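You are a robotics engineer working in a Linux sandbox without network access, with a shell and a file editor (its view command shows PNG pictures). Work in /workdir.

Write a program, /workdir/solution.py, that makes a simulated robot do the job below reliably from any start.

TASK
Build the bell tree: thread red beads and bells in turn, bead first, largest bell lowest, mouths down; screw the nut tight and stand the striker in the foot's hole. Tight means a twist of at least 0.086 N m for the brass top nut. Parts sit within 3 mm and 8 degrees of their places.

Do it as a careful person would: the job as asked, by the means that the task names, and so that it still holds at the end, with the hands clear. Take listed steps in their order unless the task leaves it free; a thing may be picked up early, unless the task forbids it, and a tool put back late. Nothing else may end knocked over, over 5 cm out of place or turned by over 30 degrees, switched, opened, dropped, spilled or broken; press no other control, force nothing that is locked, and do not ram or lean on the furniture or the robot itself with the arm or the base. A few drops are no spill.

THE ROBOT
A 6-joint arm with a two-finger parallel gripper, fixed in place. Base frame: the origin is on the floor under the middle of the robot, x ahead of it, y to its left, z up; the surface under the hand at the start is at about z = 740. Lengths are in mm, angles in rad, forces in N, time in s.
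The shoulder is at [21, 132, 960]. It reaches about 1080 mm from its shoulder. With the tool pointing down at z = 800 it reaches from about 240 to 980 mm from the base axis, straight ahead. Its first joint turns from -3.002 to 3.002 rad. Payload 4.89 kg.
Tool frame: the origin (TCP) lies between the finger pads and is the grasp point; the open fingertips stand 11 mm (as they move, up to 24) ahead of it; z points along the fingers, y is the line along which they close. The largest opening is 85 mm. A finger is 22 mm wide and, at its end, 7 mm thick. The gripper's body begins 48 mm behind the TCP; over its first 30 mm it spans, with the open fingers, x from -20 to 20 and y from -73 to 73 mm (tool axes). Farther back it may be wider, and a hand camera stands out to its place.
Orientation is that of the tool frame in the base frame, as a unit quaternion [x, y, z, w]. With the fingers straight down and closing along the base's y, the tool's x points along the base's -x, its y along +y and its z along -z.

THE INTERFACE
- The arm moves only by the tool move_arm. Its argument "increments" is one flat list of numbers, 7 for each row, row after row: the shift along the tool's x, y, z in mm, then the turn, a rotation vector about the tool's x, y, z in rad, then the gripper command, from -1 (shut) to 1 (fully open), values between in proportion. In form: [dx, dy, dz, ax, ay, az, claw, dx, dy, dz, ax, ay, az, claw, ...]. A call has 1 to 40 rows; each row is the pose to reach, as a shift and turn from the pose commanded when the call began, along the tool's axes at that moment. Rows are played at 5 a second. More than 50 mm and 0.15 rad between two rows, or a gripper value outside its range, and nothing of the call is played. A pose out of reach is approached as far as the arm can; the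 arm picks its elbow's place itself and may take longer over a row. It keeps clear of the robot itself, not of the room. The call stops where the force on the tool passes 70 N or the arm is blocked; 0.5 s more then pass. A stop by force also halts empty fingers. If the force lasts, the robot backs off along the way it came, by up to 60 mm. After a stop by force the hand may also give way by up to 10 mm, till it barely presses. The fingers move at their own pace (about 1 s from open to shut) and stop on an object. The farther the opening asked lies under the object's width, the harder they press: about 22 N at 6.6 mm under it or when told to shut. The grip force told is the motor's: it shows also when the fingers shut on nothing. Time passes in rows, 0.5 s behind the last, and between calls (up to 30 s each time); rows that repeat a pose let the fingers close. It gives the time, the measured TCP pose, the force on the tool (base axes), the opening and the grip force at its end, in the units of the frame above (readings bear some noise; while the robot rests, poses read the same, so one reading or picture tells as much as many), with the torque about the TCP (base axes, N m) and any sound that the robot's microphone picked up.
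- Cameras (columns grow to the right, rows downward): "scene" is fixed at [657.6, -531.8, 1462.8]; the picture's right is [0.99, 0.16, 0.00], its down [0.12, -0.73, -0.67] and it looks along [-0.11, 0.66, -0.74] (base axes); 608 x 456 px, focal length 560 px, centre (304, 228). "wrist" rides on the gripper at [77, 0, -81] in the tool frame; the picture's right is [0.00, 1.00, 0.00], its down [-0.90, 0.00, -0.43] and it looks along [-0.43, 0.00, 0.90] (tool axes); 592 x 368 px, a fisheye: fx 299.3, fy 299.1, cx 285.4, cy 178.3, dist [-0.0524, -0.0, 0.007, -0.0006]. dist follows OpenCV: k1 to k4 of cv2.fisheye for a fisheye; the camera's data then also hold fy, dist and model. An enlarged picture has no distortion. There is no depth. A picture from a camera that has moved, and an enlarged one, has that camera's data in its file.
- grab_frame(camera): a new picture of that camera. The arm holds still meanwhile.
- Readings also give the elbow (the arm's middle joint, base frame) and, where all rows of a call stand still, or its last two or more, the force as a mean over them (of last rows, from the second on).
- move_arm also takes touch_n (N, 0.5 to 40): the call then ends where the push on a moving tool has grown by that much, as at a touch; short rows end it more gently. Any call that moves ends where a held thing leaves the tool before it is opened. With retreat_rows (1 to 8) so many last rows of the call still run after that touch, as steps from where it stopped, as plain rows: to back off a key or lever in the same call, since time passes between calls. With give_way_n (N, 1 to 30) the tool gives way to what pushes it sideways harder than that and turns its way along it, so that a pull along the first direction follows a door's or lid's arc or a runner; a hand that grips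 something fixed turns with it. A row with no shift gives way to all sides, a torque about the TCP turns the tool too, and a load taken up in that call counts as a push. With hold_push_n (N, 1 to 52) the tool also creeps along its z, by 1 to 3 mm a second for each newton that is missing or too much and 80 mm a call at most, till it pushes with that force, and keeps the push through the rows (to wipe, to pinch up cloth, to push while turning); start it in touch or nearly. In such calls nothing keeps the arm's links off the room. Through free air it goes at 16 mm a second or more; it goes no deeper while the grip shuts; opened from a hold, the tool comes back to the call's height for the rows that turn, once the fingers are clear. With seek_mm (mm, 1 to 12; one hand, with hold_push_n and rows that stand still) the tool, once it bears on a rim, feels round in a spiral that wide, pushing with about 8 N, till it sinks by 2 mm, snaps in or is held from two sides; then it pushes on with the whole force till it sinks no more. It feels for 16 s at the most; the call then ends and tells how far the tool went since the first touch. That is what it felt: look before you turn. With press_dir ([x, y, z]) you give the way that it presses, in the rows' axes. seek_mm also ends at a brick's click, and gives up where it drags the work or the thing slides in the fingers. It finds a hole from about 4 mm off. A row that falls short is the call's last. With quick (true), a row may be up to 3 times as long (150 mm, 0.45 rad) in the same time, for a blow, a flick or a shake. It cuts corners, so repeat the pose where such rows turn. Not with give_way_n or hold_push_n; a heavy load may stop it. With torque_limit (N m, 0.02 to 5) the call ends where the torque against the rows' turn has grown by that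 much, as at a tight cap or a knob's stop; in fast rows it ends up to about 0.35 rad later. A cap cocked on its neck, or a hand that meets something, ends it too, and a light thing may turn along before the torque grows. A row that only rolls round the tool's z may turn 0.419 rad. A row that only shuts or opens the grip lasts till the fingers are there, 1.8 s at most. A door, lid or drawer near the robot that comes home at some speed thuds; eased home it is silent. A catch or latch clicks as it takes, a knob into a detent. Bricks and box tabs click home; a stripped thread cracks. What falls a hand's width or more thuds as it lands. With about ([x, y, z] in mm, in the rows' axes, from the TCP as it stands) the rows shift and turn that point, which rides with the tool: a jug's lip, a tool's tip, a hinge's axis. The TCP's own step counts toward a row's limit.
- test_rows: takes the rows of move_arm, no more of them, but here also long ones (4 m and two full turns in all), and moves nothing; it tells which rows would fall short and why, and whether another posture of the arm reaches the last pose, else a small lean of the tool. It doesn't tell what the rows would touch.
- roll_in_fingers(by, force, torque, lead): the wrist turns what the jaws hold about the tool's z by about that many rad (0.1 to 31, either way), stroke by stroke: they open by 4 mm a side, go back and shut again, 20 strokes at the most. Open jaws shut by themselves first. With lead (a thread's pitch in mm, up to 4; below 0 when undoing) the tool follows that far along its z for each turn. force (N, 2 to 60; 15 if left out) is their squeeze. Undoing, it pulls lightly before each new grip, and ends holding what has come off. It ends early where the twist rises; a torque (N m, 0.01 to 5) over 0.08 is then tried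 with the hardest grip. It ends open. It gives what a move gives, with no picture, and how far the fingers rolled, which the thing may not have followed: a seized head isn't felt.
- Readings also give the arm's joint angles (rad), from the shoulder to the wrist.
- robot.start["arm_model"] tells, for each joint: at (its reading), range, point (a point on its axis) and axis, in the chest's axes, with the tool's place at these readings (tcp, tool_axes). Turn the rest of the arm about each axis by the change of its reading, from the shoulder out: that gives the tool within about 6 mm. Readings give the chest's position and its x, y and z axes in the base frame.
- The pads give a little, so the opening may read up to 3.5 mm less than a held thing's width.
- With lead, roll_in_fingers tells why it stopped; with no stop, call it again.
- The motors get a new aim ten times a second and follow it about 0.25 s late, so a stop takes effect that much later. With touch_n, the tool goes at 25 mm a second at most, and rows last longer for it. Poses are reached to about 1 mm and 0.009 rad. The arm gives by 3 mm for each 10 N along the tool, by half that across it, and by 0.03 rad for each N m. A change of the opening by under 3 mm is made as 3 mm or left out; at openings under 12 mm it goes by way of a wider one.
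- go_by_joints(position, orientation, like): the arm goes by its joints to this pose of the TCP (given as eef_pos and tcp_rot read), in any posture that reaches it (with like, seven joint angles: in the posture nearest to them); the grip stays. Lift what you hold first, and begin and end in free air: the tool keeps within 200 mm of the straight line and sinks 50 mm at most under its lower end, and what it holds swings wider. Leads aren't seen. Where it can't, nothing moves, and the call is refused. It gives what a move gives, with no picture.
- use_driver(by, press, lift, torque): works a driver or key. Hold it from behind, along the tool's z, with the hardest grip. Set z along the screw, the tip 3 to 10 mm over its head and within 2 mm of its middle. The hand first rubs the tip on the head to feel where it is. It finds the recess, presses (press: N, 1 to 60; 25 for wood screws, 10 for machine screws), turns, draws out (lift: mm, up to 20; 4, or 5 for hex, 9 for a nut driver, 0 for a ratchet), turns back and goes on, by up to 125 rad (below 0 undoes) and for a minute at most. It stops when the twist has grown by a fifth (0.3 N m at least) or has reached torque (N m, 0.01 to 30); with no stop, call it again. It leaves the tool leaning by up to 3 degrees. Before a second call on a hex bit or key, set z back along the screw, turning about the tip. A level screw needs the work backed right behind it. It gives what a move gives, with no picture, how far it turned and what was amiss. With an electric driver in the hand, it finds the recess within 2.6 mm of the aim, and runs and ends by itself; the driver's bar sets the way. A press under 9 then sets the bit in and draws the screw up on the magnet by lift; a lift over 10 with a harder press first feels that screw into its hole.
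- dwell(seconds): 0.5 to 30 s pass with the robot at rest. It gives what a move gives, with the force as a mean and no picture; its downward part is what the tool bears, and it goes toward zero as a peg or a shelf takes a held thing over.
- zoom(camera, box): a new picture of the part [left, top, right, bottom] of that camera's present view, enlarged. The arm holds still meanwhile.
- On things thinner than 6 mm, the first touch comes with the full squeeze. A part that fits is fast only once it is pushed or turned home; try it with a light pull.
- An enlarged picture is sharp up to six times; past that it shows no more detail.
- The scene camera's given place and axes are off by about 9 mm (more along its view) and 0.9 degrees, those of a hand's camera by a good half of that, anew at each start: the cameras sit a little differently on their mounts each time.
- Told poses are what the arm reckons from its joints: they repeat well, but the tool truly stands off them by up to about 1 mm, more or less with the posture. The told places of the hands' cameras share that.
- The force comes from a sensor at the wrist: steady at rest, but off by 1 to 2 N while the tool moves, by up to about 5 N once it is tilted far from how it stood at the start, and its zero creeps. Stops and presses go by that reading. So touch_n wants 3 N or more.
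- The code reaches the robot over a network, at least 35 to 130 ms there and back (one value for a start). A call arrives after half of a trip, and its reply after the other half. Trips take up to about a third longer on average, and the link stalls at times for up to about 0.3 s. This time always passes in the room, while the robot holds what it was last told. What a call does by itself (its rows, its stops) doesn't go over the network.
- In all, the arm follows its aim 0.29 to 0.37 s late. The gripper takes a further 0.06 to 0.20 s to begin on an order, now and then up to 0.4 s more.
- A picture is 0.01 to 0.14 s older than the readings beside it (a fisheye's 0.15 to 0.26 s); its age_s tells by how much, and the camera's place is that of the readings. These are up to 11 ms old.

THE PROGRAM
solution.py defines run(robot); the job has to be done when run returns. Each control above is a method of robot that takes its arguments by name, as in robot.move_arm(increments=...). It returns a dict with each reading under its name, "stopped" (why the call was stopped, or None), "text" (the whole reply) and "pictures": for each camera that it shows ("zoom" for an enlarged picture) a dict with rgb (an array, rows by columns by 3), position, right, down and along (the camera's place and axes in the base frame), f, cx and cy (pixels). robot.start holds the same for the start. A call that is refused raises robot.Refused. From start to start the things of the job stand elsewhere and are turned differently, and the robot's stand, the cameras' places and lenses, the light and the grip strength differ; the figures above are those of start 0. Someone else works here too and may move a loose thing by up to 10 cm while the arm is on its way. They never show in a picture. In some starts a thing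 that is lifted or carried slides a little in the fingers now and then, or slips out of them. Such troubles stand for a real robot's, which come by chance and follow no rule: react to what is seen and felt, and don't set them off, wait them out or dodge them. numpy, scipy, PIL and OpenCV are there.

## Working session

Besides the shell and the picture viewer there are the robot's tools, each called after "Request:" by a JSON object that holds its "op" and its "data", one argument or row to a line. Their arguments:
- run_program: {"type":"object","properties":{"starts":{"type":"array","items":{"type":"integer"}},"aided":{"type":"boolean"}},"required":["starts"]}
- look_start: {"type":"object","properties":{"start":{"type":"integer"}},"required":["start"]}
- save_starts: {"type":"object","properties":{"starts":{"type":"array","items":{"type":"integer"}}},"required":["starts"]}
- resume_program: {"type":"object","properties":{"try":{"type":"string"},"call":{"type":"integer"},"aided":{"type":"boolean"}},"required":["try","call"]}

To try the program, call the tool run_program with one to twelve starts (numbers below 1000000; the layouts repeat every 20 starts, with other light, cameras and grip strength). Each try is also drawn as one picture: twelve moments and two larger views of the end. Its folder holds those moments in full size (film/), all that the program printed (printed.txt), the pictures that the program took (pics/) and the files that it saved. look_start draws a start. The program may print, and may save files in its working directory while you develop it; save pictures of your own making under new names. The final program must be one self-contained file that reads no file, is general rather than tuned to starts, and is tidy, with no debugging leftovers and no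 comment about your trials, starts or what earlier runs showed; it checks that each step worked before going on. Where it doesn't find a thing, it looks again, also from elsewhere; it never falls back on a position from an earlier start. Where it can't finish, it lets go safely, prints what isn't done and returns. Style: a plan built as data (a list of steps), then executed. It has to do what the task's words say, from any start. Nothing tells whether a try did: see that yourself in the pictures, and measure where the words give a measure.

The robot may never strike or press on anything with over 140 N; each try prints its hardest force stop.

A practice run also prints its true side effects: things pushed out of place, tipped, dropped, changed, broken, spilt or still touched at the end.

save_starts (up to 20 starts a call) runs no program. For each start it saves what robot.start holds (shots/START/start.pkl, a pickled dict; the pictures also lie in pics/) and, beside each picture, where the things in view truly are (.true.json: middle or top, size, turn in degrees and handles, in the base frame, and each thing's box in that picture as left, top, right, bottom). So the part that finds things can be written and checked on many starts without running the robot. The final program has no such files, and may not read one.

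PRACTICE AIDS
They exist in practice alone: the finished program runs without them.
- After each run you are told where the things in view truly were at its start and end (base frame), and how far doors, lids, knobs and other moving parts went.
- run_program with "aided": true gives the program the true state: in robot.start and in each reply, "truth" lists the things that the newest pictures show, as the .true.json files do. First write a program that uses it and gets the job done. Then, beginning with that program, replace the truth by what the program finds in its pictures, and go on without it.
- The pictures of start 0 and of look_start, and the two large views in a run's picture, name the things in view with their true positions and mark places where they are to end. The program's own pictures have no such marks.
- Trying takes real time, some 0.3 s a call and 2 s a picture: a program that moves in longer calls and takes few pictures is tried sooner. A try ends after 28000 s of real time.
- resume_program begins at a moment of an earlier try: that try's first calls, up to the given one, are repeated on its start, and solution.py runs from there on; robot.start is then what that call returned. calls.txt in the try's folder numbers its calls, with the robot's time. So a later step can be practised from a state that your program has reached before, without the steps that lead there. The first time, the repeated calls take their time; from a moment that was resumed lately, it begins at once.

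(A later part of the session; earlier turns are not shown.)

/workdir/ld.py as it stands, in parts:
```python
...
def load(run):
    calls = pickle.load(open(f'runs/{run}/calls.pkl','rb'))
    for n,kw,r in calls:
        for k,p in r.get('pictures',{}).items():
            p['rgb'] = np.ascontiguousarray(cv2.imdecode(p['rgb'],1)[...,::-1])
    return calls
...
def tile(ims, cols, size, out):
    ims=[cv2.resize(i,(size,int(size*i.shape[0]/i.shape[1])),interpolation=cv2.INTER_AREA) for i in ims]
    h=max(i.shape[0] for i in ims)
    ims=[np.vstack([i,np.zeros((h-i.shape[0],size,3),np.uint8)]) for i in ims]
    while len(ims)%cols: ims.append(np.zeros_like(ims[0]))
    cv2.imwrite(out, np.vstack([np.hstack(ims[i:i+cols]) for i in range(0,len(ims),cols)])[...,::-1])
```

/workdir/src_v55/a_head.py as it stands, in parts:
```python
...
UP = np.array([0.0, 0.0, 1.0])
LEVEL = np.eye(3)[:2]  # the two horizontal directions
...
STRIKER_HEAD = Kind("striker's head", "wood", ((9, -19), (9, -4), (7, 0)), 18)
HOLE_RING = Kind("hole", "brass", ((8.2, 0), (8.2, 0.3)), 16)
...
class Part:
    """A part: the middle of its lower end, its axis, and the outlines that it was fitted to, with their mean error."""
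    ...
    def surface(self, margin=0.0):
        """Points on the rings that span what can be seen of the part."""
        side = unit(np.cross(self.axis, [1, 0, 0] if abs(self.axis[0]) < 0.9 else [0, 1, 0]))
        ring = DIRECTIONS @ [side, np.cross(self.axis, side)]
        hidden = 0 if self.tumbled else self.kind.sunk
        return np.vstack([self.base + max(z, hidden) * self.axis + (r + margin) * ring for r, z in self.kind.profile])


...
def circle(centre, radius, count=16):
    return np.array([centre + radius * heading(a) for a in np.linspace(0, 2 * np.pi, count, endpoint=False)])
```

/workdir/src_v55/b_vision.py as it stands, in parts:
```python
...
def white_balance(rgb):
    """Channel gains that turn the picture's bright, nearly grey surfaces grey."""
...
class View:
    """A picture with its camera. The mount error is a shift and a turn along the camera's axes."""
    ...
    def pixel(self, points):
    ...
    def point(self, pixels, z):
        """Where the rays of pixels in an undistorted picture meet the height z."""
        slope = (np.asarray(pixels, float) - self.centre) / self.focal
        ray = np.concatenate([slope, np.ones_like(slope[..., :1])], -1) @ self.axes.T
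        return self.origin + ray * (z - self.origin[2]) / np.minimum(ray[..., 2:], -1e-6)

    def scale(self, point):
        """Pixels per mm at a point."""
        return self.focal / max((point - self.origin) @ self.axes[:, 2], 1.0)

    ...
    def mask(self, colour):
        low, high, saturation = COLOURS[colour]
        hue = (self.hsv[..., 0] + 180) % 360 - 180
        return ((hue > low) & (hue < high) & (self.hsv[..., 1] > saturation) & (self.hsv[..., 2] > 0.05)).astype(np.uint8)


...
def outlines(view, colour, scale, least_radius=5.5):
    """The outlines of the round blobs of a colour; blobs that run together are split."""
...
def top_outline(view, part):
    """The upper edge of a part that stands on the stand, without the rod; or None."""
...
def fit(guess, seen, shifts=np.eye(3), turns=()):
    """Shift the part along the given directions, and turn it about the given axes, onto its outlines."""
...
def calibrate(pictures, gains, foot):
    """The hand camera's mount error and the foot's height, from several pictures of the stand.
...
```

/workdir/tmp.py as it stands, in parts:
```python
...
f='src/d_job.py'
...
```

Request:
{"op": "run_program", "data": {
  "starts": [132,133,134,135,136,137,138,139,140,141,142,143]
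}}

```text
start 132: the program ran to its end; ended at 773 s after 500 calls; force stops 0; side effects: none; picture: runs/042_start132/film.png
truly, at the start (base frame, mm): bell tree stand middle [745.0, -43.0, 838.0], turned -85.0 degrees; red spacer bead middle [699.0, -173.0, 768.0], turned -92.0 degrees; largest chime bell middle [718.0, 205.0, 768.0], turned -82.0 degrees; red spacer bead middle [697.0, -238.0, 768.0], turned -92.0 degrees; large chime bell middle [818.0, 129.0, 768.0], turned -82.0 degrees; red spacer bead middle [694.0, -303.0, 768.0], turned -92.0 degrees; broad chime bell middle [644.0, 103.0, 768.0], turned -82.0 degrees; red spacer bead middle [635.0, -170.0, 768.0], turned -92.0 degrees; narrow chime bell middle [805.0, 218.0, 768.0], turned -82.0 degrees; red spacer bead middle [632.0, -235.0, 768.0], turned -92.0 degrees; little chime bell middle [631.0, 192.0, 768.0], turned -82.0 degrees; red spacer bead middle [629.0, -300.0, 768.0], turned -92.0 degrees; smallest chime bell middle [731.0, 116.0, 768.0], turned -82.0 degrees; wooden striker middle [763.0, -286.0, 791.0], turned -92.0 degrees; brass top nut middle [767.0, -196.0, 767.0], turned -92.0 degrees; bead board middle [697.0, -238.0, 752.0], turned -92.0 degrees
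truly, at the end (base frame, mm): bell tree stand middle [745.0, -43.0, 838.0], turned -85.0 degrees; largest chime bell middle [745.0, -44.0, 783.0], turned -51.0 degrees; large chime bell middle [746.0, -43.0, 810.0], turned -90.0 degrees; broad chime bell middle [745.0, -43.0, 837.0], turned -89.0 degrees; narrow chime bell middle [745.0, -43.0, 864.0], turned -87.0 degrees; little chime bell middle [745.0, -43.0, 891.0], turned -85.0 degrees; smallest chime bell middle [744.0, -43.0, 917.0], turned -85.0 degrees; wooden striker middle [749.0, -93.0, 794.0], turned 5.0 degrees; brass top nut middle [745.0, -43.0, 936.0], turned -117.0 degrees; bead board middle [697.0, -239.0, 752.0], turned -92.0 degrees; bell board middle [725.0, 161.0, 749.0], turned -82.0 degrees
The bell tree is built.

start 133: the program ran to its end; ended at 762 s after 460 calls; force stops 0; side effects: none; picture: runs/042_start133/film.png
truly, at the start (base frame, mm): bell tree stand middle [650.0, 65.0, 838.0], turned -91.0 degrees; red spacer bead middle [648.0, -75.0, 768.0], turned -90.0 degrees; largest chime bell middle [668.0, 308.0, 768.0], turned -84.0 degrees; red spacer bead middle [648.0, -140.0, 768.0], turned -90.0 degrees; large chime bell middle [766.0, 229.0, 768.0], turned -84.0 degrees; red spacer bead middle [648.0, -205.0, 768.0], turned -90.0 degrees; broad chime bell middle [591.0, 209.0, 768.0], turned -84.0 degrees; red spacer bead middle [583.0, -75.0, 768.0], turned -90.0 degrees; narrow chime bell middle [756.0, 318.0, 768.0], turned -84.0 degrees; red spacer bead middle [583.0, -140.0, 768.0], turned -90.0 degrees; little chime bell middle [581.0, 298.0, 768.0], turned -84.0 degrees; red spacer bead middle [583.0, -205.0, 768.0], turned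 -90.0 degrees; smallest chime bell middle [678.0, 219.0, 768.0], turned -84.0 degrees; wooden striker middle [716.0, -185.0, 791.0], turned -90.0 degrees; brass top nut middle [716.0, -95.0, 767.0], turned -90.0 degrees; blue printed napkin middle [491.0, 652.0, 756.0], its own corners [[393.0, 578.0, 741.0], [395.0, 671.0, 741.0], [558.0, 661.0, 740.0], [512.0, 572.0, 753.0]], 26% lying open
truly, at the end (base frame, mm): bell tree stand middle [650.0, 65.0, 838.0], turned -91.0 degrees; largest chime bell middle [650.0, 65.0, 783.0], turned -85.0 degrees; large chime bell middle [650.0, 65.0, 810.0], turned -85.0 degrees; broad chime bell middle [651.0, 65.0, 837.0], turned -85.0 degrees; narrow chime bell middle [650.0, 65.0, 864.0], turned -85.0 degrees; little chime bell middle [651.0, 65.0, 891.0], turned -86.0 degrees; smallest chime bell middle [651.0, 65.0, 917.0], turned -87.0 degrees; wooden striker middle [651.0, 16.0, 794.0], turned -4.0 degrees; brass top nut middle [650.0, 65.0, 936.0], turned -134.0 degrees; bead board middle [648.0, -140.0, 752.0], turned -90.0 degrees; bell board middle [673.0, 263.0, 749.0], turned -84.0 degrees
The bell tree is built.

start 134: the program ran to its end; ended at 762 s after 453 calls; force stops 0; side effects: none; picture: runs/042_start134/film.png
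truly, at the start (base frame, mm): bell tree stand middle [691.0, 97.0, 838.0], turned -87.0 degrees; red spacer bead middle [695.0, -38.0, 768.0], turned -92.0 degrees; largest chime bell middle [719.0, 345.0, 768.0], turned -92.0 degrees; red spacer bead middle [692.0, -103.0, 768.0], turned -92.0 degrees; large chime bell middle [804.0, 251.0, 768.0], turned -92.0 degrees; red spacer bead middle [690.0, -168.0, 768.0], turned -92.0 degrees; broad chime bell middle [628.0, 258.0, 768.0], turned -92.0 degrees; red spacer bead middle [630.0, -35.0, 768.0], turned -92.0 degrees; narrow chime bell middle [807.0, 341.0, 768.0], turned -92.0 degrees; red spacer bead middle [627.0, -100.0, 768.0], turned -92.0 degrees; little chime bell middle [631.0, 348.0, 768.0], turned -92.0 degrees; red spacer bead middle [625.0, -165.0, 768.0], turned -92.0 degrees; smallest chime bell middle [716.0, 255.0, 768.0], turned -92.0 degrees; wooden striker middle [759.0, -150.0, 791.0], turned -92.0 degrees; brass top nut middle [762.0, -60.0, 767.0], turned -92.0 degrees; bead board middle [692.0, -103.0, 752.0], turned -92.0 degrees
truly, at the end (base frame, mm): bell tree stand middle [691.0, 97.0, 838.0], turned -87.0 degrees; largest chime bell middle [691.0, 97.0, 783.0], turned -90.0 degrees; large chime bell middle [690.0, 97.0, 810.0], turned -91.0 degrees; broad chime bell middle [691.0, 97.0, 837.0], turned -92.0 degrees; narrow chime bell middle [690.0, 97.0, 864.0], turned -94.0 degrees; little chime bell middle [690.0, 97.0, 891.0], turned -93.0 degrees; smallest chime bell middle [690.0, 97.0, 917.0], turned -93.0 degrees; wooden striker middle [694.0, 47.0, 794.0], turned -7.0 degrees; brass top nut middle [691.0, 97.0, 936.0], turned -137.0 degrees; bead board middle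 [692.0, -103.0, 752.0], turned -92.0 degrees; bell board middle [718.0, 300.0, 749.0], turned -92.0 degrees
The bell tree is built.

start 135: the program ran to its end; ended at 761 s after 454 calls; force stops 0; side effects: none; picture: runs/042_start135/film.png
truly, at the start (base frame, mm): bell tree stand middle [760.0, 11.0, 838.0], turned -83.0 degrees; red spacer bead middle [741.0, -143.0, 768.0], turned -90.0 degrees; largest chime bell middle [758.0, 250.0, 768.0], turned -90.0 degrees; red spacer bead middle [741.0, -208.0, 768.0], turned -90.0 degrees; large chime bell middle [846.0, 160.0, 768.0], turned -90.0 degrees; red spacer bead middle [741.0, -273.0, 768.0], turned -90.0 degrees; broad chime bell middle [670.0, 160.0, 768.0], turned -90.0 degrees; red spacer bead middle [676.0, -143.0, 768.0], turned -90.0 degrees; narrow chime bell middle [846.0, 250.0, 768.0], turned -90.0 degrees; red spacer bead middle [676.0, -208.0, 768.0], turned -90.0 degrees; little chime bell middle [670.0, 250.0, 768.0], turned -90.0 degrees; red spacer bead middle [676.0, -273.0, 768.0], turned -90.0 degrees; smallest chime bell middle [758.0, 160.0, 768.0], turned -90.0 degrees; wooden striker middle [809.0, -253.0, 791.0], turned -90.0 degrees; brass top nut middle [809.0, -163.0, 767.0], turned -90.0 degrees; yellow baby t-shirt middle [536.0, -657.0, 772.0], its own corners (two of the hem, then the upper outer ends) [[501.0, -601.0, 742.0], [515.0, -641.0, 742.0], [487.0, -736.0, 744.0], [629.0, -620.0, 741.0]], the middle of its top edge [582.0, -736.0, 749.0], 25% lying open
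truly, at the end (base frame, mm): bell tree stand middle [760.0, 11.0, 838.0], turned -83.0 degrees; largest chime bell middle [760.0, 12.0, 783.0], turned -91.0 degrees; large chime bell middle [760.0, 12.0, 810.0], turned -92.0 degrees; broad chime bell middle [760.0, 12.0, 837.0], turned -92.0 degrees; narrow chime bell middle [760.0, 12.0, 864.0], turned -92.0 degrees; little chime bell middle [760.0, 11.0, 891.0], turned -92.0 degrees; smallest chime bell middle [760.0, 11.0, 917.0], turned -93.0 degrees; wooden striker middle [766.0, -39.0, 794.0], turned 8.0 degrees; brass top nut middle [760.0, 11.0, 936.0], turned -127.0 degrees; bell board middle [758.0, 205.0, 749.0], turned -90.0 degrees; bead board middle [740.0, -209.0, 752.0], turned -90.0 degrees
The bell tree is built.

start 136: the program ran to its end; ended at 736 s after 454 calls; force stops 0; side effects: none; picture: runs/042_start136/film.png
truly, at the start (base frame, mm): bell tree stand middle [688.0, 14.0, 838.0], turned -95.0 degrees; red spacer bead middle [687.0, -123.0, 768.0], turned -87.0 degrees; largest chime bell middle [698.0, 248.0, 768.0], turned -93.0 degrees; red spacer bead middle [690.0, -188.0, 768.0], turned -87.0 degrees; large chime bell middle [780.0, 153.0, 768.0], turned -93.0 degrees; red spacer bead middle [693.0, -252.0, 768.0], turned -87.0 degrees; broad chime bell middle [604.0, 163.0, 768.0], turned -93.0 degrees; red spacer bead middle [622.0, -126.0, 768.0], turned -87.0 degrees; narrow chime bell middle [785.0, 242.0, 768.0], turned -93.0 degrees; red spacer bead middle [625.0, -191.0, 768.0], turned -87.0 degrees; little chime bell middle [610.0, 253.0, 768.0], turned -93.0 degrees; red spacer bead middle [629.0, -256.0, 768.0], turned -87.0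 degrees; smallest chime bell middle [692.0, 158.0, 768.0], turned -93.0 degrees; wooden striker middle [760.0, -229.0, 791.0], turned -87.0 degrees; brass top nut middle [756.0, -139.0, 767.0], turned -87.0 degrees; bead board middle [690.0, -188.0, 752.0], turned -87.0 degrees
truly, at the end (base frame, mm): bell tree stand middle [688.0, 14.0, 838.0], turned -95.0 degrees; largest chime bell middle [689.0, 14.0, 783.0], turned -99.0 degrees; large chime bell middle [688.0, 14.0, 810.0], turned -100.0 degrees; broad chime bell middle [688.0, 14.0, 837.0], turned -100.0 degrees; narrow chime bell middle [688.0, 13.0, 864.0], turned -99.0 degrees; little chime bell middle [689.0, 14.0, 891.0], turned -98.0 degrees; smallest chime bell middle [688.0, 14.0, 917.0], turned -99.0 degrees; wooden striker middle [685.0, -36.0, 794.0], turned -1.0 degrees; brass top nut middle [688.0, 14.0, 936.0], turned -124.0 degrees; bell board middle [695.0, 203.0, 749.0], turned -93.0 degrees; bead board middle [690.0, -187.0, 752.0], turned -87.0 degrees
The bell tree is built.

start 137: the program ran to its end; ended at 761 s after 454 calls; force stops 0; side effects: none; picture: runs/042_start137/film.png
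truly, at the start (base frame, mm): bell tree stand middle [694.0, 122.0, 838.0], turned -91.0 degrees; red spacer bead middle [707.0, -30.0, 768.0], turned -95.0 degrees; largest chime bell middle [718.0, 355.0, 768.0], turned -92.0 degrees; red spacer bead middle [701.0, -94.0, 768.0], turned -95.0 degrees; large chime bell middle [803.0, 262.0, 768.0], turned -92.0 degrees; red spacer bead middle [695.0, -159.0, 768.0], turned -95.0 degrees; broad chime bell middle [627.0, 269.0, 768.0], turned -92.0 degrees; red spacer bead middle [642.0, -24.0, 768.0], turned -95.0 degrees; narrow chime bell middle [806.0, 352.0, 768.0], turned -92.0 degrees; red spacer bead middle [636.0, -89.0, 768.0], turned -95.0 degrees; little chime bell middle [630.0, 359.0, 768.0], turned -92.0 degrees; red spacer bead middle [630.0, -153.0, 768.0], turned -95.0 degrees; smallest chime bell middle [715.0, 265.0, 768.0], turned -92.0 degrees; wooden striker middle [764.0, -146.0, 791.0], turned -95.0 degrees; brass top nut middle [773.0, -56.0, 767.0], turned -95.0 degrees
truly, at the end (base frame, mm): bell tree stand middle [694.0, 122.0, 838.0], turned -91.0 degrees; largest chime bell middle [693.0, 122.0, 783.0], turned -86.0 degrees; large chime bell middle [693.0, 122.0, 810.0], turned -87.0 degrees; broad chime bell middle [694.0, 122.0, 837.0], turned -88.0 degrees; narrow chime bell middle [693.0, 122.0, 864.0], turned -90.0 degrees; little chime bell middle [693.0, 122.0, 891.0], turned -94.0 degrees; smallest chime bell middle [693.0, 122.0, 917.0], turned -95.0 degrees; wooden striker middle [693.0, 72.0, 794.0], turned -15.0 degrees; brass top nut middle [694.0, 122.0, 936.0], turned -137.0 degrees; bead board middle [701.0, -95.0, 752.0], turned -95.0 degrees; bell board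 middle [717.0, 310.0, 749.0], turned -92.0 degrees
The bell tree is built.

start 138: the program ran to its end; ended at 883 s after 577 calls; force stops 0; side effects: none; picture: runs/042_start138/film.png
truly, at the start (base frame, mm): bell tree stand middle [694.0, 20.0, 838.0], turned -83.0 degrees; red spacer bead middle [698.0, -125.0, 768.0], turned -90.0 degrees; largest chime bell middle [708.0, 250.0, 768.0], turned -90.0 degrees; red spacer bead middle [698.0, -190.0, 768.0], turned -90.0 degrees; large chime bell middle [796.0, 160.0, 768.0], turned -90.0 degrees; red spacer bead middle [698.0, -255.0, 768.0], turned -90.0 degrees; broad chime bell middle [620.0, 160.0, 768.0], turned -90.0 degrees; red spacer bead middle [633.0, -125.0, 768.0], turned -90.0 degrees; narrow chime bell middle [796.0, 250.0, 768.0], turned -90.0 degrees; red spacer bead middle [633.0, -190.0, 768.0], turned -90.0 degrees; little chime bell middle [620.0, 250.0, 768.0], turned -90.0 degrees; red spacer bead middle [633.0, -255.0, 768.0], turned -90.0 degrees; smallest chime bell middle [708.0, 160.0, 768.0], turned -90.0 degrees; wooden striker middle [766.0, -235.0, 791.0], turned -90.0 degrees; brass top nut middle [766.0, -145.0, 767.0], turned -90.0 degrees; bead board middle [698.0, -190.0, 752.0], turned -90.0 degrees
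truly, at the end (base frame, mm): bell tree stand middle [694.0, 20.0, 838.0], turned -84.0 degrees; largest chime bell middle [694.0, 20.0, 783.0], turned -92.0 degrees; large chime bell middle [694.0, 20.0, 810.0], turned -92.0 degrees; broad chime bell middle [694.0, 19.0, 837.0], turned -92.0 degrees; narrow chime bell middle [694.0, 19.0, 864.0], turned -92.0 degrees; little chime bell middle [694.0, 20.0, 891.0], turned -93.0 degrees; smallest chime bell middle [694.0, 20.0, 917.0], turned -94.0 degrees; wooden striker middle [700.0, -32.0, 794.0], turned -127.0 degrees; brass top nut middle [694.0, 20.0, 936.0], turned -128.0 degrees; bell board middle [708.0, 205.0, 749.0], turned -90.0 degrees; bead board middle [698.0, -190.0, 752.0], turned -90.0 degrees
While trying to stand the striker in the foot's hole: the striker slipped out of the fingers.
While trying to stand the striker in the foot's hole: the foot's hole isn't seen.
While trying to stand the striker in the foot's hole: the foot's hole isn't seen.
While trying to stand the striker in the foot's hole: the foot's hole isn't seen.
While trying to stand the striker in the foot's hole: the foot's hole isn't seen.
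While trying to stand the striker in the foot's hole: the foot's hole isn't seen.
While trying to stand the striker in the foot's hole: the foot's hole isn't seen.
Not done: stand the striker in the foot's hole; draw the hand clear.

start 139: the program ran to its end; ended at 755 s after 457 calls; force stops 0; side effects: none; picture: runs/042_start139/film.png
truly, at the start (base frame, mm): bell tree stand middle [579.0, 62.0, 838.0], turned -81.0 degrees; red spacer bead middle [598.0, -75.0, 768.0], turned -90.0 degrees; largest chime bell middle [608.0, 300.0, 768.0], turned -90.0 degrees; red spacer bead middle [598.0, -140.0, 768.0], turned -90.0 degrees; large chime bell middle [696.0, 210.0, 768.0], turned -90.0 degrees; red spacer bead middle [598.0, -205.0, 768.0], turned -90.0 degrees; broad chime bell middle [520.0, 210.0, 768.0], turned -90.0 degrees; red spacer bead middle [533.0, -75.0, 768.0], turned -90.0 degrees; narrow chime bell middle [696.0, 300.0, 768.0], turned -90.0 degrees; red spacer bead middle [533.0, -140.0, 768.0], turned -90.0 degrees; little chime bell middle [520.0, 300.0, 768.0], turned -90.0 degrees; red spacer bead middle [533.0, -205.0, 768.0], turned -90.0 degrees; smallest chime bell middle [608.0, 210.0, 768.0], turned -90.0 degrees; wooden striker middle [666.0, -185.0, 791.0], turned -90.0 degrees; brass top nut middle [666.0, -95.0, 767.0], turned -90.0 degrees; bell board middle [608.0, 255.0, 749.0], turned -90.0 degrees
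truly, at the end (base frame, mm): bell tree stand middle [579.0, 62.0, 838.0], turned -81.0 degrees; largest chime bell middle [579.0, 62.0, 783.0], turned -95.0 degrees; large chime bell middle [578.0, 62.0, 810.0], turned -96.0 degrees; broad chime bell middle [579.0, 61.0, 837.0], turned -95.0 degrees; narrow chime bell middle [578.0, 61.0, 864.0], turned -94.0 degrees; little chime bell middle [578.0, 61.0, 891.0], turned -94.0 degrees; smallest chime bell middle [578.0, 62.0, 917.0], turned -94.0 degrees; wooden striker middle [587.0, 12.0, 794.0], turned 2.0 degrees; brass top nut middle [579.0, 62.0, 936.0], turned -135.0 degrees; bead board middle [598.0, -140.0, 752.0], turned -90.0 degrees; bell board middle [608.0, 255.0, 749.0], turned -90.0 degrees
The bell tree is built.

start 140: the program ran to its end; ended at 735 s after 455 calls; force stops 0; side effects: none; picture: runs/042_start140/film.png
truly, at the start (base frame, mm): bell tree stand middle [744.0, 72.0, 838.0], turned -94.0 degrees; red spacer bead middle [698.0, -75.0, 768.0], turned -90.0 degrees; largest chime bell middle [708.0, 300.0, 768.0], turned -90.0 degrees; red spacer bead middle [698.0, -140.0, 768.0], turned -90.0 degrees; large chime bell middle [796.0, 210.0, 768.0], turned -90.0 degrees; red spacer bead middle [698.0, -205.0, 768.0], turned -90.0 degrees; broad chime bell middle [620.0, 210.0, 768.0], turned -90.0 degrees; red spacer bead middle [633.0, -75.0, 768.0], turned -90.0 degrees; narrow chime bell middle [796.0, 300.0, 768.0], turned -90.0 degrees; red spacer bead middle [633.0, -140.0, 768.0], turned -90.0 degrees; little chime bell middle [620.0, 300.0, 768.0], turned -90.0 degrees; red spacer bead middle [633.0, -205.0, 768.0], turned -90.0 degrees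; smallest chime bell middle [708.0, 210.0, 768.0], turned -90.0 degrees; wooden striker middle [766.0, -185.0, 791.0], turned -90.0 degrees; brass top nut middle [766.0, -95.0, 767.0], turned -90.0 degrees; blue printed napkin middle [541.0, 652.0, 756.0], its own corners [[443.0, 578.0, 741.0], [445.0, 671.0, 741.0], [608.0, 661.0, 740.0], [562.0, 572.0, 753.0]], 26% lying open
truly, at the end (base frame, mm): bell tree stand middle [744.0, 71.0, 838.0], turned -94.0 degrees; largest chime bell middle [744.0, 71.0, 783.0], turned -95.0 degrees; large chime bell middle [744.0, 71.0, 810.0], turned -95.0 degrees; broad chime bell middle [744.0, 71.0, 837.0], turned -96.0 degrees; narrow chime bell middle [744.0, 72.0, 864.0], turned -94.0 degrees; little chime bell middle [744.0, 71.0, 891.0], turned -94.0 degrees; smallest chime bell middle [744.0, 72.0, 917.0], turned -94.0 degrees; wooden striker middle [740.0, 22.0, 794.0], turned -11.0 degrees; brass top nut middle [744.0, 71.0, 936.0], turned -131.0 degrees; bell board middle [708.0, 255.0, 749.0], turned -90.0 degrees; bead board middle [698.0, -140.0, 752.0], turned -90.0 degrees
The bell tree is built.

start 141: the program ran to its end; ended at 757 s after 454 calls; force stops 0; side effects: none; picture: runs/042_start141/film.png
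truly, at the start (base frame, mm): bell tree stand middle [571.0, 8.0, 838.0], turned -97.0 degrees; red spacer bead middle [598.0, -125.0, 768.0], turned -90.0 degrees; largest chime bell middle [589.0, 260.0, 768.0], turned -81.0 degrees; red spacer bead middle [598.0, -190.0, 768.0], turned -90.0 degrees; large chime bell middle [690.0, 184.0, 768.0], turned -81.0 degrees; red spacer bead middle [598.0, -255.0, 768.0], turned -90.0 degrees; broad chime bell middle [516.0, 158.0, 768.0], turned -81.0 degrees; red spacer bead middle [533.0, -125.0, 768.0], turned -90.0 degrees; narrow chime bell middle [676.0, 273.0, 768.0], turned -81.0 degrees; red spacer bead middle [533.0, -190.0, 768.0], turned -90.0 degrees; little chime bell middle [502.0, 247.0, 768.0], turned -81.0 degrees; red spacer bead middle [533.0, -255.0, 768.0], turned -90.0 degrees; smallest chime bell middle [603.0, 171.0, 768.0], turned -81.0 degrees; wooden striker middle [666.0, -235.0, 791.0], turned -90.0 degrees; brass top nut middle [666.0, -145.0, 767.0], turned -90.0 degrees; bead board middle [598.0, -190.0, 752.0], turned -90.0 degrees
truly, at the end (base frame, mm): bell tree stand middle [571.0, 8.0, 838.0], turned -97.0 degrees; largest chime bell middle [571.0, 9.0, 783.0], turned -80.0 degrees; large chime bell middle [571.0, 8.0, 810.0], turned -82.0 degrees; broad chime bell middle [571.0, 8.0, 837.0], turned -82.0 degrees; narrow chime bell middle [571.0, 8.0, 864.0], turned -83.0 degrees; little chime bell middle [572.0, 8.0, 891.0], turned -83.0 degrees; smallest chime bell middle [571.0, 8.0, 917.0], turned -84.0 degrees; wooden striker middle [565.0, -41.0, 794.0], turned -4.0 degrees; brass top nut middle [571.0, 8.0, 936.0], turned -127.0 degrees; bead board middle [598.0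, -190.0, 752.0], turned -90.0 degrees; bell board middle [596.0, 215.0, 749.0], turned -81.0 degrees
The bell tree is built.

start 142: the program ran to its end; ended at 784 s after 493 calls; force stops 0; side effects: none; picture: runs/042_start142/film.png
truly, at the start (base frame, mm): bell tree stand middle [734.0, -42.0, 838.0], turned -97.0 degrees; red spacer bead middle [748.0, -175.0, 768.0], turned -90.0 degrees; largest chime bell middle [761.0, 196.0, 768.0], turned -94.0 degrees; red spacer bead middle [748.0, -240.0, 768.0], turned -90.0 degrees; large chime bell middle [843.0, 101.0, 768.0], turned -94.0 degrees; red spacer bead middle [748.0, -305.0, 768.0], turned -90.0 degrees; broad chime bell middle [667.0, 112.0, 768.0], turned -94.0 degrees; red spacer bead middle [683.0, -175.0, 768.0], turned -90.0 degrees; narrow chime bell middle [849.0, 190.0, 768.0], turned -94.0 degrees; red spacer bead middle [683.0, -240.0, 768.0], turned -90.0 degrees; little chime bell middle [673.0, 202.0, 768.0], turned -94.0 degrees; red spacer bead middle [683.0, -305.0, 768.0], turned -90.0 degrees; smallest chime bell middle [755.0, 106.0, 768.0], turned -94.0 degrees; wooden striker middle [816.0, -285.0, 791.0], turned -90.0 degrees; brass top nut middle [816.0, -195.0, 767.0], turned -90.0 degrees; blue printed napkin middle [590.0, 552.0, 756.0], its own corners [[493.0, 478.0, 741.0], [495.0, 571.0, 741.0], [658.0, 561.0, 740.0], [612.0, 472.0, 753.0]], 26% lying open
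truly, at the end (base frame, mm): bell tree stand middle [734.0, -42.0, 838.0], turned -97.0 degrees; largest chime bell middle [734.0, -42.0, 783.0], turned -96.0 degrees; large chime bell middle [734.0, -42.0, 810.0], turned -96.0 degrees; broad chime bell middle [734.0, -42.0, 837.0], turned -97.0 degrees; narrow chime bell middle [734.0, -42.0, 864.0], turned -97.0 degrees; little chime bell middle [734.0, -42.0, 891.0], turned -98.0 degrees; smallest chime bell middle [734.0, -42.0, 917.0], turned -98.0 degrees; wooden striker middle [727.0, -91.0, 794.0], turned -4.0 degrees; brass top nut middle [734.0, -42.0, 936.0], turned 88.0 degrees; bell board middle [758.0, 151.0, 749.0], turned -94.0 degrees; bead board middle [748.0, -241.0, 752.0], turned -90.0 degrees
While trying to thread the broad bell: the broad bell slipped out of the fingers.
The bell tree is built.

start 143: the program ran to its end; ended at 737 s after 451 calls; force stops 0; side effects: none; picture: runs/042_start143/film.png
truly, at the start (base frame, mm): bell tree stand middle [676.0, -2.0, 838.0], turned -90.0 degrees; red spacer bead middle [698.0, -125.0, 768.0], turned -90.0 degrees; largest chime bell middle [735.0, 246.0, 768.0], turned -95.0 degrees; red spacer bead middle [698.0, -190.0, 768.0], turned -90.0 degrees; large chime bell middle [814.0, 148.0, 768.0], turned -95.0 degrees; red spacer bead middle [698.0, -255.0, 768.0], turned -90.0 degrees; broad chime bell middle [639.0, 164.0, 768.0], turned -95.0 degrees; red spacer bead middle [633.0, -125.0, 768.0], turned -90.0 degrees; narrow chime bell middle [823.0, 238.0, 768.0], turned -95.0 degrees; red spacer bead middle [633.0, -190.0, 768.0], turned -90.0 degrees; little chime bell middle [648.0, 254.0, 768.0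], turned -95.0 degrees; red spacer bead middle [633.0, -255.0, 768.0], turned -90.0 degrees; smallest chime bell middle [727.0, 156.0, 768.0], turned -95.0 degrees; wooden striker middle [766.0, -235.0, 791.0], turned -90.0 degrees; brass top nut middle [766.0, -145.0, 767.0], turned -90.0 degrees; yellow baby t-shirt middle [486.0, -657.0, 772.0], its own corners (two of the hem, then the upper outer ends) [[451.0, -601.0, 742.0], [465.0, -641.0, 742.0], [437.0, -736.0, 744.0], [579.0, -620.0, 741.0]], the middle of its top edge [532.0, -736.0, 749.0], 25% lying open
truly, at the end (base frame, mm): bell tree stand middle [676.0, -2.0, 838.0], turned -90.0 degrees; largest chime bell middle [676.0, -2.0, 783.0], turned -102.0 degrees; large chime bell middle [676.0, -2.0, 810.0], turned -102.0 degrees; broad chime bell middle [676.0, -2.0, 837.0], turned -101.0 degrees; narrow chime bell middle [676.0, -1.0, 864.0], turned -101.0 degrees; little chime bell middle [676.0, -1.0, 891.0], turned -100.0 degrees; smallest chime bell middle [676.0, -1.0, 917.0], turned -101.0 degrees; wooden striker middle [674.0, -51.0, 794.0], turned 2.0 degrees; brass top nut middle [676.0, -2.0, 936.0], turned -122.0 degrees; bead board middle [698.0, -190.0, 752.0], turned -90.0 degrees; bell board middle [731.0, 201.0, 749.0], turned -95.0 degrees
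The bell tree is built.
```

```bash
cd /workdir; ls runs/042_start138 runs/042_start138/film; ls runs/042_start138/pics | tail -70 | tr '\n' ' '; sed -n 425,480p runs/042_start138/calls.txt | tr '\n' ';'; cat mont.py
```

```text
runs/042_start138:
calls.txt
film
film.png
pics
printed.txt
solution.py

runs/042_start138/film:
00_0s.png
01_35s.png
02_71s.png
03_97s.png
04_131s.png
05_188s.png
06_267s.png
07_369s.png
08_506s.png
09_678s.png
10_769s.png
11_883s.png
509_zoom.json 509_zoom.png 523_zoom.json 523_zoom.png 529_zoom.json 529_zoom.png 541_zoom.json 541_zoom.png 542_zoom.json 542_zoom.png 545_zoom.json 545_zoom.png 546_zoom.json 546_zoom.png 549_zoom.json 549_zoom.png 552_zoom.json 552_zoom.png 555_zoom.json 555_zoom.png 559_zoom.json 559_zoom.png 560_zoom.json 560_zoom.png 563_zoom.json 563_zoom.png 566_zoom.json 566_zoom.png 569_zoom.json 569_zoom.png 573_zoom.json 573_zoom.png 574_zoom.json 574_zoom.png 577_zoom.json 577_zoom.png 580_zoom.json 580_zoom.png 583_zoom.json 583_zoom.png 587_zoom.json 587_zoom.png 588_zoom.json 588_zoom.png 591_zoom.json 591_zoom.png 595_zoom.json 595_zoom.png 598_zoom.json 598_zoom.png 602_zoom.json 602_zoom.png 603_zoom.json 603_zoom.png 606_zoom.json 606_zoom.png 609_zoom.json 609_zoom.png 612_zoom.json 612_zoom.png 616_zoom.json 616_zoom.png 617_zoom.json 617_zoom.png 620_zoom.json 620_zoom.png 623_zoom.json 623_zoom.png 626_zoom.json 626_zoom.png 425 703.7 s zoom;426 704.7 s move_arm;427 705.8 s dwell;428 705.9 s zoom;429 707.6 s move_arm;430 709.6 s move_arm;431 710.7 s move_arm;432 712.0 s move_arm;433 715.7 s move_arm;434 716.8 s dwell;435 718.5 s move_arm;436 719.4 s move_arm;437 723.1 s move_arm;438 724.2 s dwell;439 724.3 s zoom;440 726.0 s move_arm;441 727.1 s dwell;442 727.2 s zoom;443 727.4 s zoom;444 728.3 s move_arm;445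 729.4 s dwell;446 729.5 s zoom;447 729.8 s grab_frame;448 733.1 s move_arm;449 734.2 s dwell;450 734.3 s zoom;451 736.4 s move_arm;452 737.4 s dwell;453 737.5 s zoom;454 739.1 s move_arm;455 740.2 s dwell;456 740.3 s zoom;457 742.7 s move_arm;458 743.8 s dwell;459 743.9 s zoom;460 745.5 s move_arm;461 746.5 s dwell;462 746.6 s zoom;463 753.0 s move_arm;464 755.5 s move_arm;465 761.6 s move_arm;466 764.3 s move_arm;467 766.2 s move_arm;468 767.4 s move_arm;469 769.1 s move_arm;470 771.6 s move_arm;471 778.5 s move_arm;472 781.5 s move_arm;473 785.5 s move_arm;474 786.6 s dwell;475 786.7 s zoom;476 788.0 s move_arm;477 790.7 s move_arm;478 791.6 s move_arm;479 792.7 s move_arm;480 793.8 s dwell;import sys, cv2, numpy as np
out, cols = sys.argv[1], int(sys.argv[2])
H=int(sys.argv[3])
ims=[]
for f in sys.argv[4:]:
    i=cv2.imread(f); i=cv2.resize(i,None,fx=H/i.shape[0],fy=H/i.shape[0],interpolation=cv2.INTER_AREA)
    cv2.putText(i,f.split('/')[-1][:-4],(3,14),0,0.5,(0,255,255),1); ims.append(i)
W=max(i.shape[1] for i in ims)
ims=[np.pad(i,((0,H-i.shape[0]),(0,W-i.shape[1]),(0,0))) for i in ims]
while len(ims)%cols: ims.append(ims[0]*0)
cv2.imwrite(out,np.vstack([np.hstack(ims[k:k+cols]) for k in range(0,len(ims),cols)]))
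```

View /workdir/runs/042_start138/film.png

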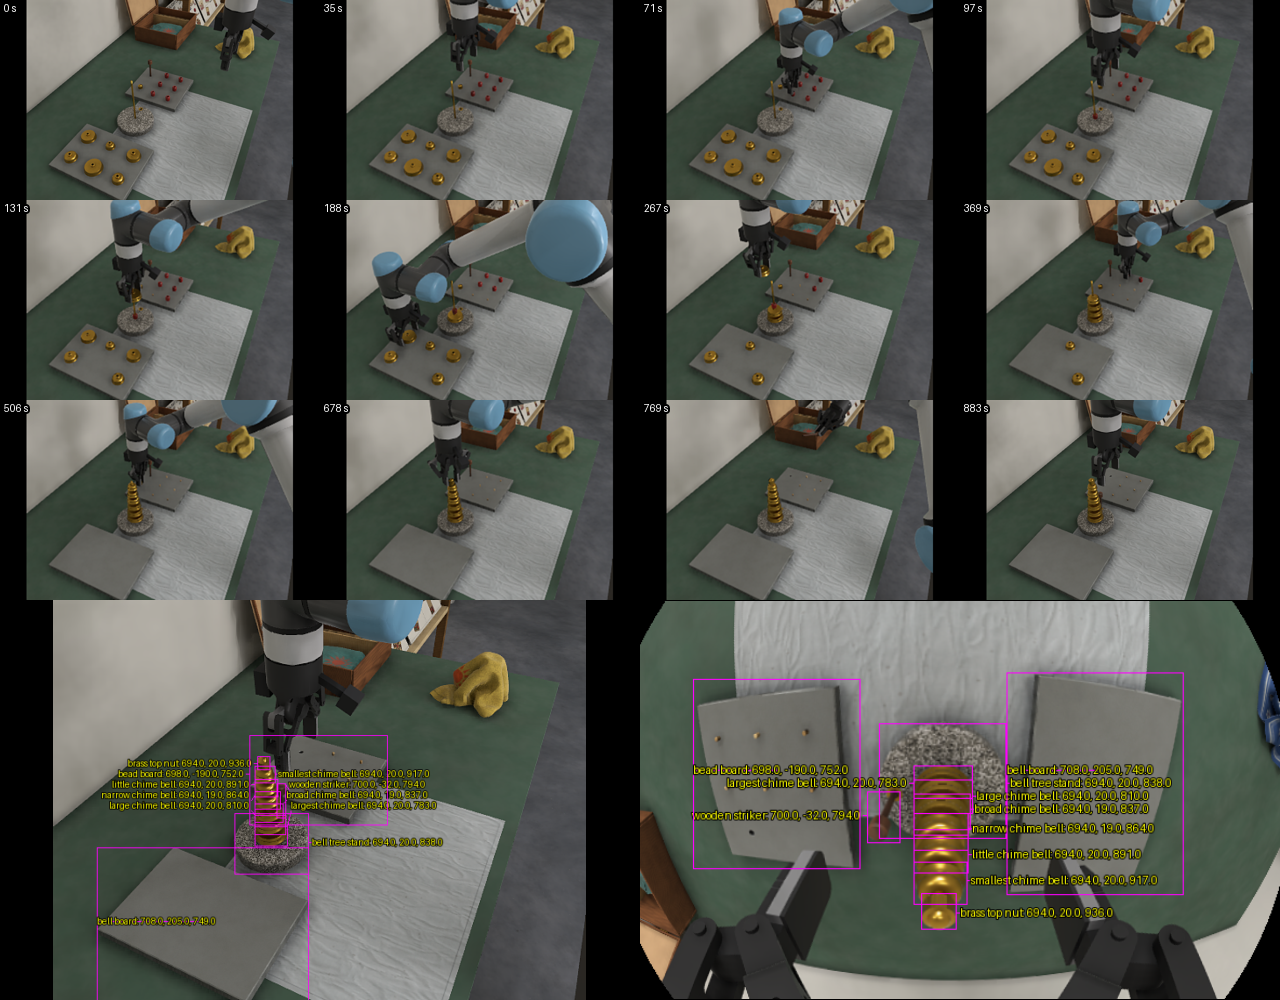

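```bash
cd /workdir && ls runs/042_start138/pics/*.png | awk -F/ '{print $NF}' | tail -62 | tr '\n' ' '; echo; sed -n 480,505p runs/042_start138/calls.txt | tr '\n' ';'; python3 mont.py m.png 6 250 $(ls runs/042_start138/pics/*.png | tail -52 | head -24)
```

```text
397_zoom.png 401_zoom.png 404_zoom.png 407_zoom.png 416_zoom.png 417_zoom.png 421_zoom.png 426_zoom.png 430_zoom.png 433_zoom.png 436_zoom.png 445_zoom.png 446_zoom.png 461_zoom.png 464_zoom.png 468_zoom.png 471_zoom.png 474_zoom.png 486_zoom.png 489_zoom.png 490_zoom.png 493_zoom.png 494_scene.png 497_zoom.png 500_zoom.png 503_zoom.png 506_zoom.png 509_zoom.png 523_zoom.png 529_zoom.png 541_zoom.png 542_zoom.png 545_zoom.png 546_zoom.png 549_zoom.png 552_zoom.png 555_zoom.png 559_zoom.png 560_zoom.png 563_zoom.png 566_zoom.png 569_zoom.png 573_zoom.png 574_zoom.png 577_zoom.png 580_zoom.png 583_zoom.png 587_zoom.png 588_zoom.png 591_zoom.png 595_zoom.png 598_zoom.png 602_zoom.png 603_zoom.png 606_zoom.png 609_zoom.png 612_zoom.png 616_zoom.png 617_zoom.png 620_zoom.png 623_zoom.png 626_zoom.png 
480 793.8 s dwell;481 793.9 s zoom;482 795.0 s move_arm;483 798.0 s move_arm;484 800.5 s move_arm;485 802.3 s move_arm;486 803.8 s move_arm;487 804.9 s move_arm;488 807.2 s move_arm;489 808.1 s move_arm;490 811.8 s move_arm;491 812.9 s dwell;492 813.0 s zoom;493 813.2 s zoom;494 814.1 s move_arm;495 815.2 s dwell;496 815.3 s zoom;497 815.5 s zoom;498 816.5 s move_arm;499 817.6 s dwell;500 817.7 s zoom;501 819.2 s move_arm;502 820.3 s dwell;503 820.4 s zoom;504 822.4 s move_arm;505 823.5 s dwell;
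```

View /workdir/m.png

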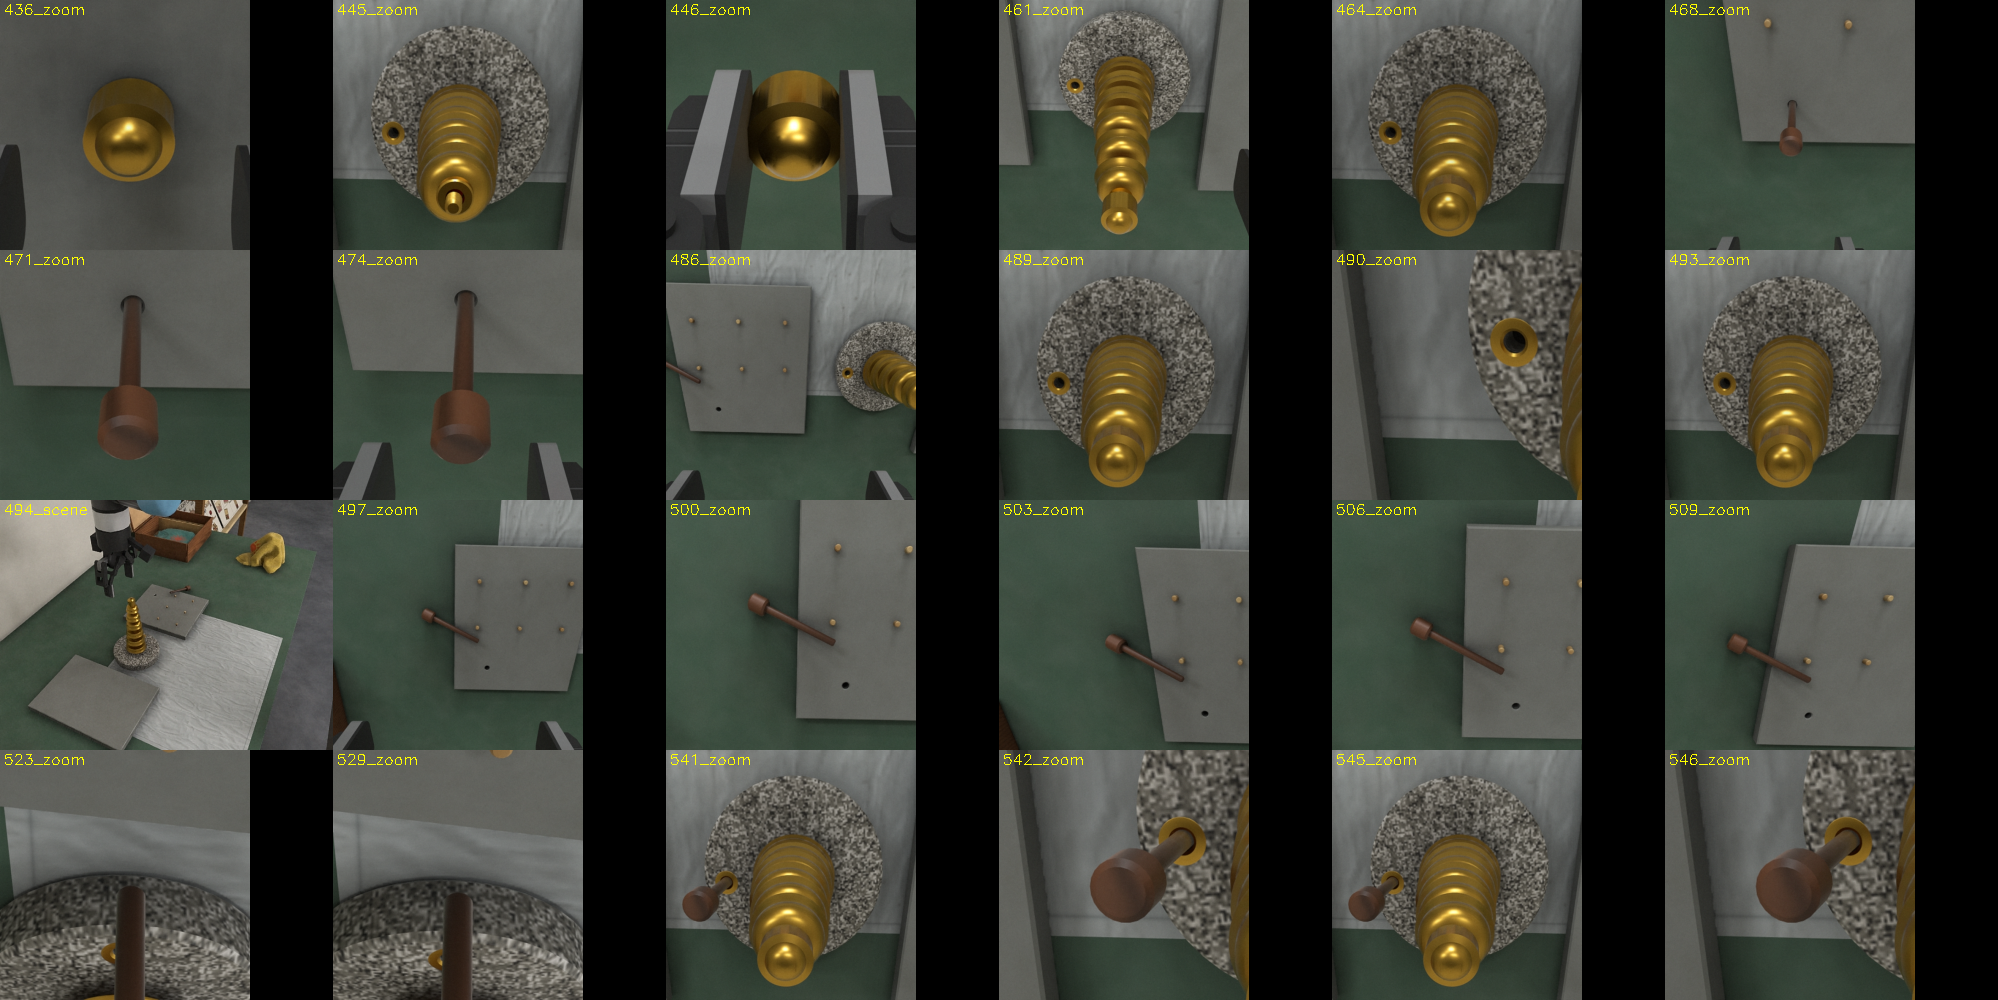

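```bash
cd /workdir && cat runs/042_start138/pics/542_zoom.json; echo; ls runs/042_start138/pics/*.png | awk -F/ '{print $NF}' | head -18 | tr '\n' ' '; cat ld.py
```

```text
{"position": [643.8, 19.4, 1064.8], "right": [-0.0251, 0.9997, -0.0019], "down": [0.9035, 0.0235, 0.4279], "along": [0.4278, 0.009, -0.9038], "f": 1945.7, "cx": 790.6, "cy": 748.7, "age_s": 0.175}
000_scene.png 000_wrist.png 001_scene.png 005_zoom.png 008_zoom.png 012_zoom.png 015_zoom.png 019_zoom.png 022_zoom.png 026_zoom.png 029_zoom.png 033_zoom.png 038_zoom.png 043_zoom.png 050_zoom.png 051_scene.png 054_zoom.png 058_zoom.png import pickle, cv2, numpy as np
np.set_printoptions(precision=2, suppress=True, linewidth=220)
def load(run):
    calls = pickle.load(open(f'runs/{run}/calls.pkl','rb'))
    for n,kw,r in calls:
        for k,p in r.get('pictures',{}).items():
            p['rgb'] = np.ascontiguousarray(cv2.imdecode(p['rgb'],1)[...,::-1])
    return calls
def src(g):
    for f in ('a_head','b_vision','c_arm'):
        exec(open(f'/workdir/src/{f}.py').read(), g)
def tile(ims, cols, size, out):
    ims=[cv2.resize(i,(size,int(size*i.shape[0]/i.shape[1])),interpolation=cv2.INTER_AREA) for i in ims]
    h=max(i.shape[0] for i in ims)
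    ims=[np.vstack([i,np.zeros((h-i.shape[0],size,3),np.uint8)]) for i in ims]
    while len(ims)%cols: ims.append(np.zeros_like(ims[0]))
    cv2.imwrite(out, np.vstack([np.hstack(ims[i:i+cols]) for i in range(0,len(ims),cols)])[...,::-1])
```

```bash
cd /workdir && cat > t9.py <<'EOF'
import json, glob, ld
ld.src(globals())
D='runs/042_start138/pics/'
def pic(n):
    p={k:(np.array(v) if isinstance(v,list) else v) for k,v in json.load(open(D+n+'.json')).items()}
    p['rgb']=np.ascontiguousarray(cv2.imread(D+n+'.png')[...,::-1]); return p
gains=white_balance(pic('000_wrist')['rgb'])
names=[f.split('/')[-1][:-4] for f in sorted(glob.glob(D+'*zoom.png'))][1:10]
me,z,e=calibrate([pic(n) for n in names],gains,np.array([694,20,766.]))
print(me,z,e)
v=View(pic('493_zoom'),gains,me); foot=np.array([694,20,z])
for o in outlines(v,'brass',v.scale(foot)):
    r=fit(Part(HOLE_RING,v.point(o.middle,z)),[o],LEVEL)
    if r.misfit<1: hole=r.base; print('hole',hole,r.misfit)
ims=[]
for n in ('542_zoom','546_zoom','560_zoom','574_zoom'):
    v=View(pic(n),gains,me)
    head=Part(STRIKER_HEAD,hole+76*UP)
    o=top_outline(v,head)
    s=o and fit(head,[o],LEVEL)
    print(n,o and len(o.reach), s and (s.base-head.base,s.misfit))
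    im=v.picture['rgb'].copy()
    for p in v.pixel(head.surface()): cv2.circle(im,tuple(int(x) for x in p),1,(0,255,0),-1)
    if s:
        for p in v.pixel(s.surface()): cv2.circle(im,tuple(int(x) for x in p),1,(0,0,255),-1)
    if len(ims)<2: ims+= [im, np.dstack([v.mask('wood')*255]*3)]
ld.tile(ims,2,500,'m.png')
EOF
python3 t9.py
```

```text
[ 4.63 -0.89  2.04  0.   -0.   -0.  ] 762.2837189793086 0.20679362292328496
hole [696.67 -29.61 762.28] 0.4919382325746202
542_zoom None None
546_zoom None None
560_zoom None None
574_zoom None None
```

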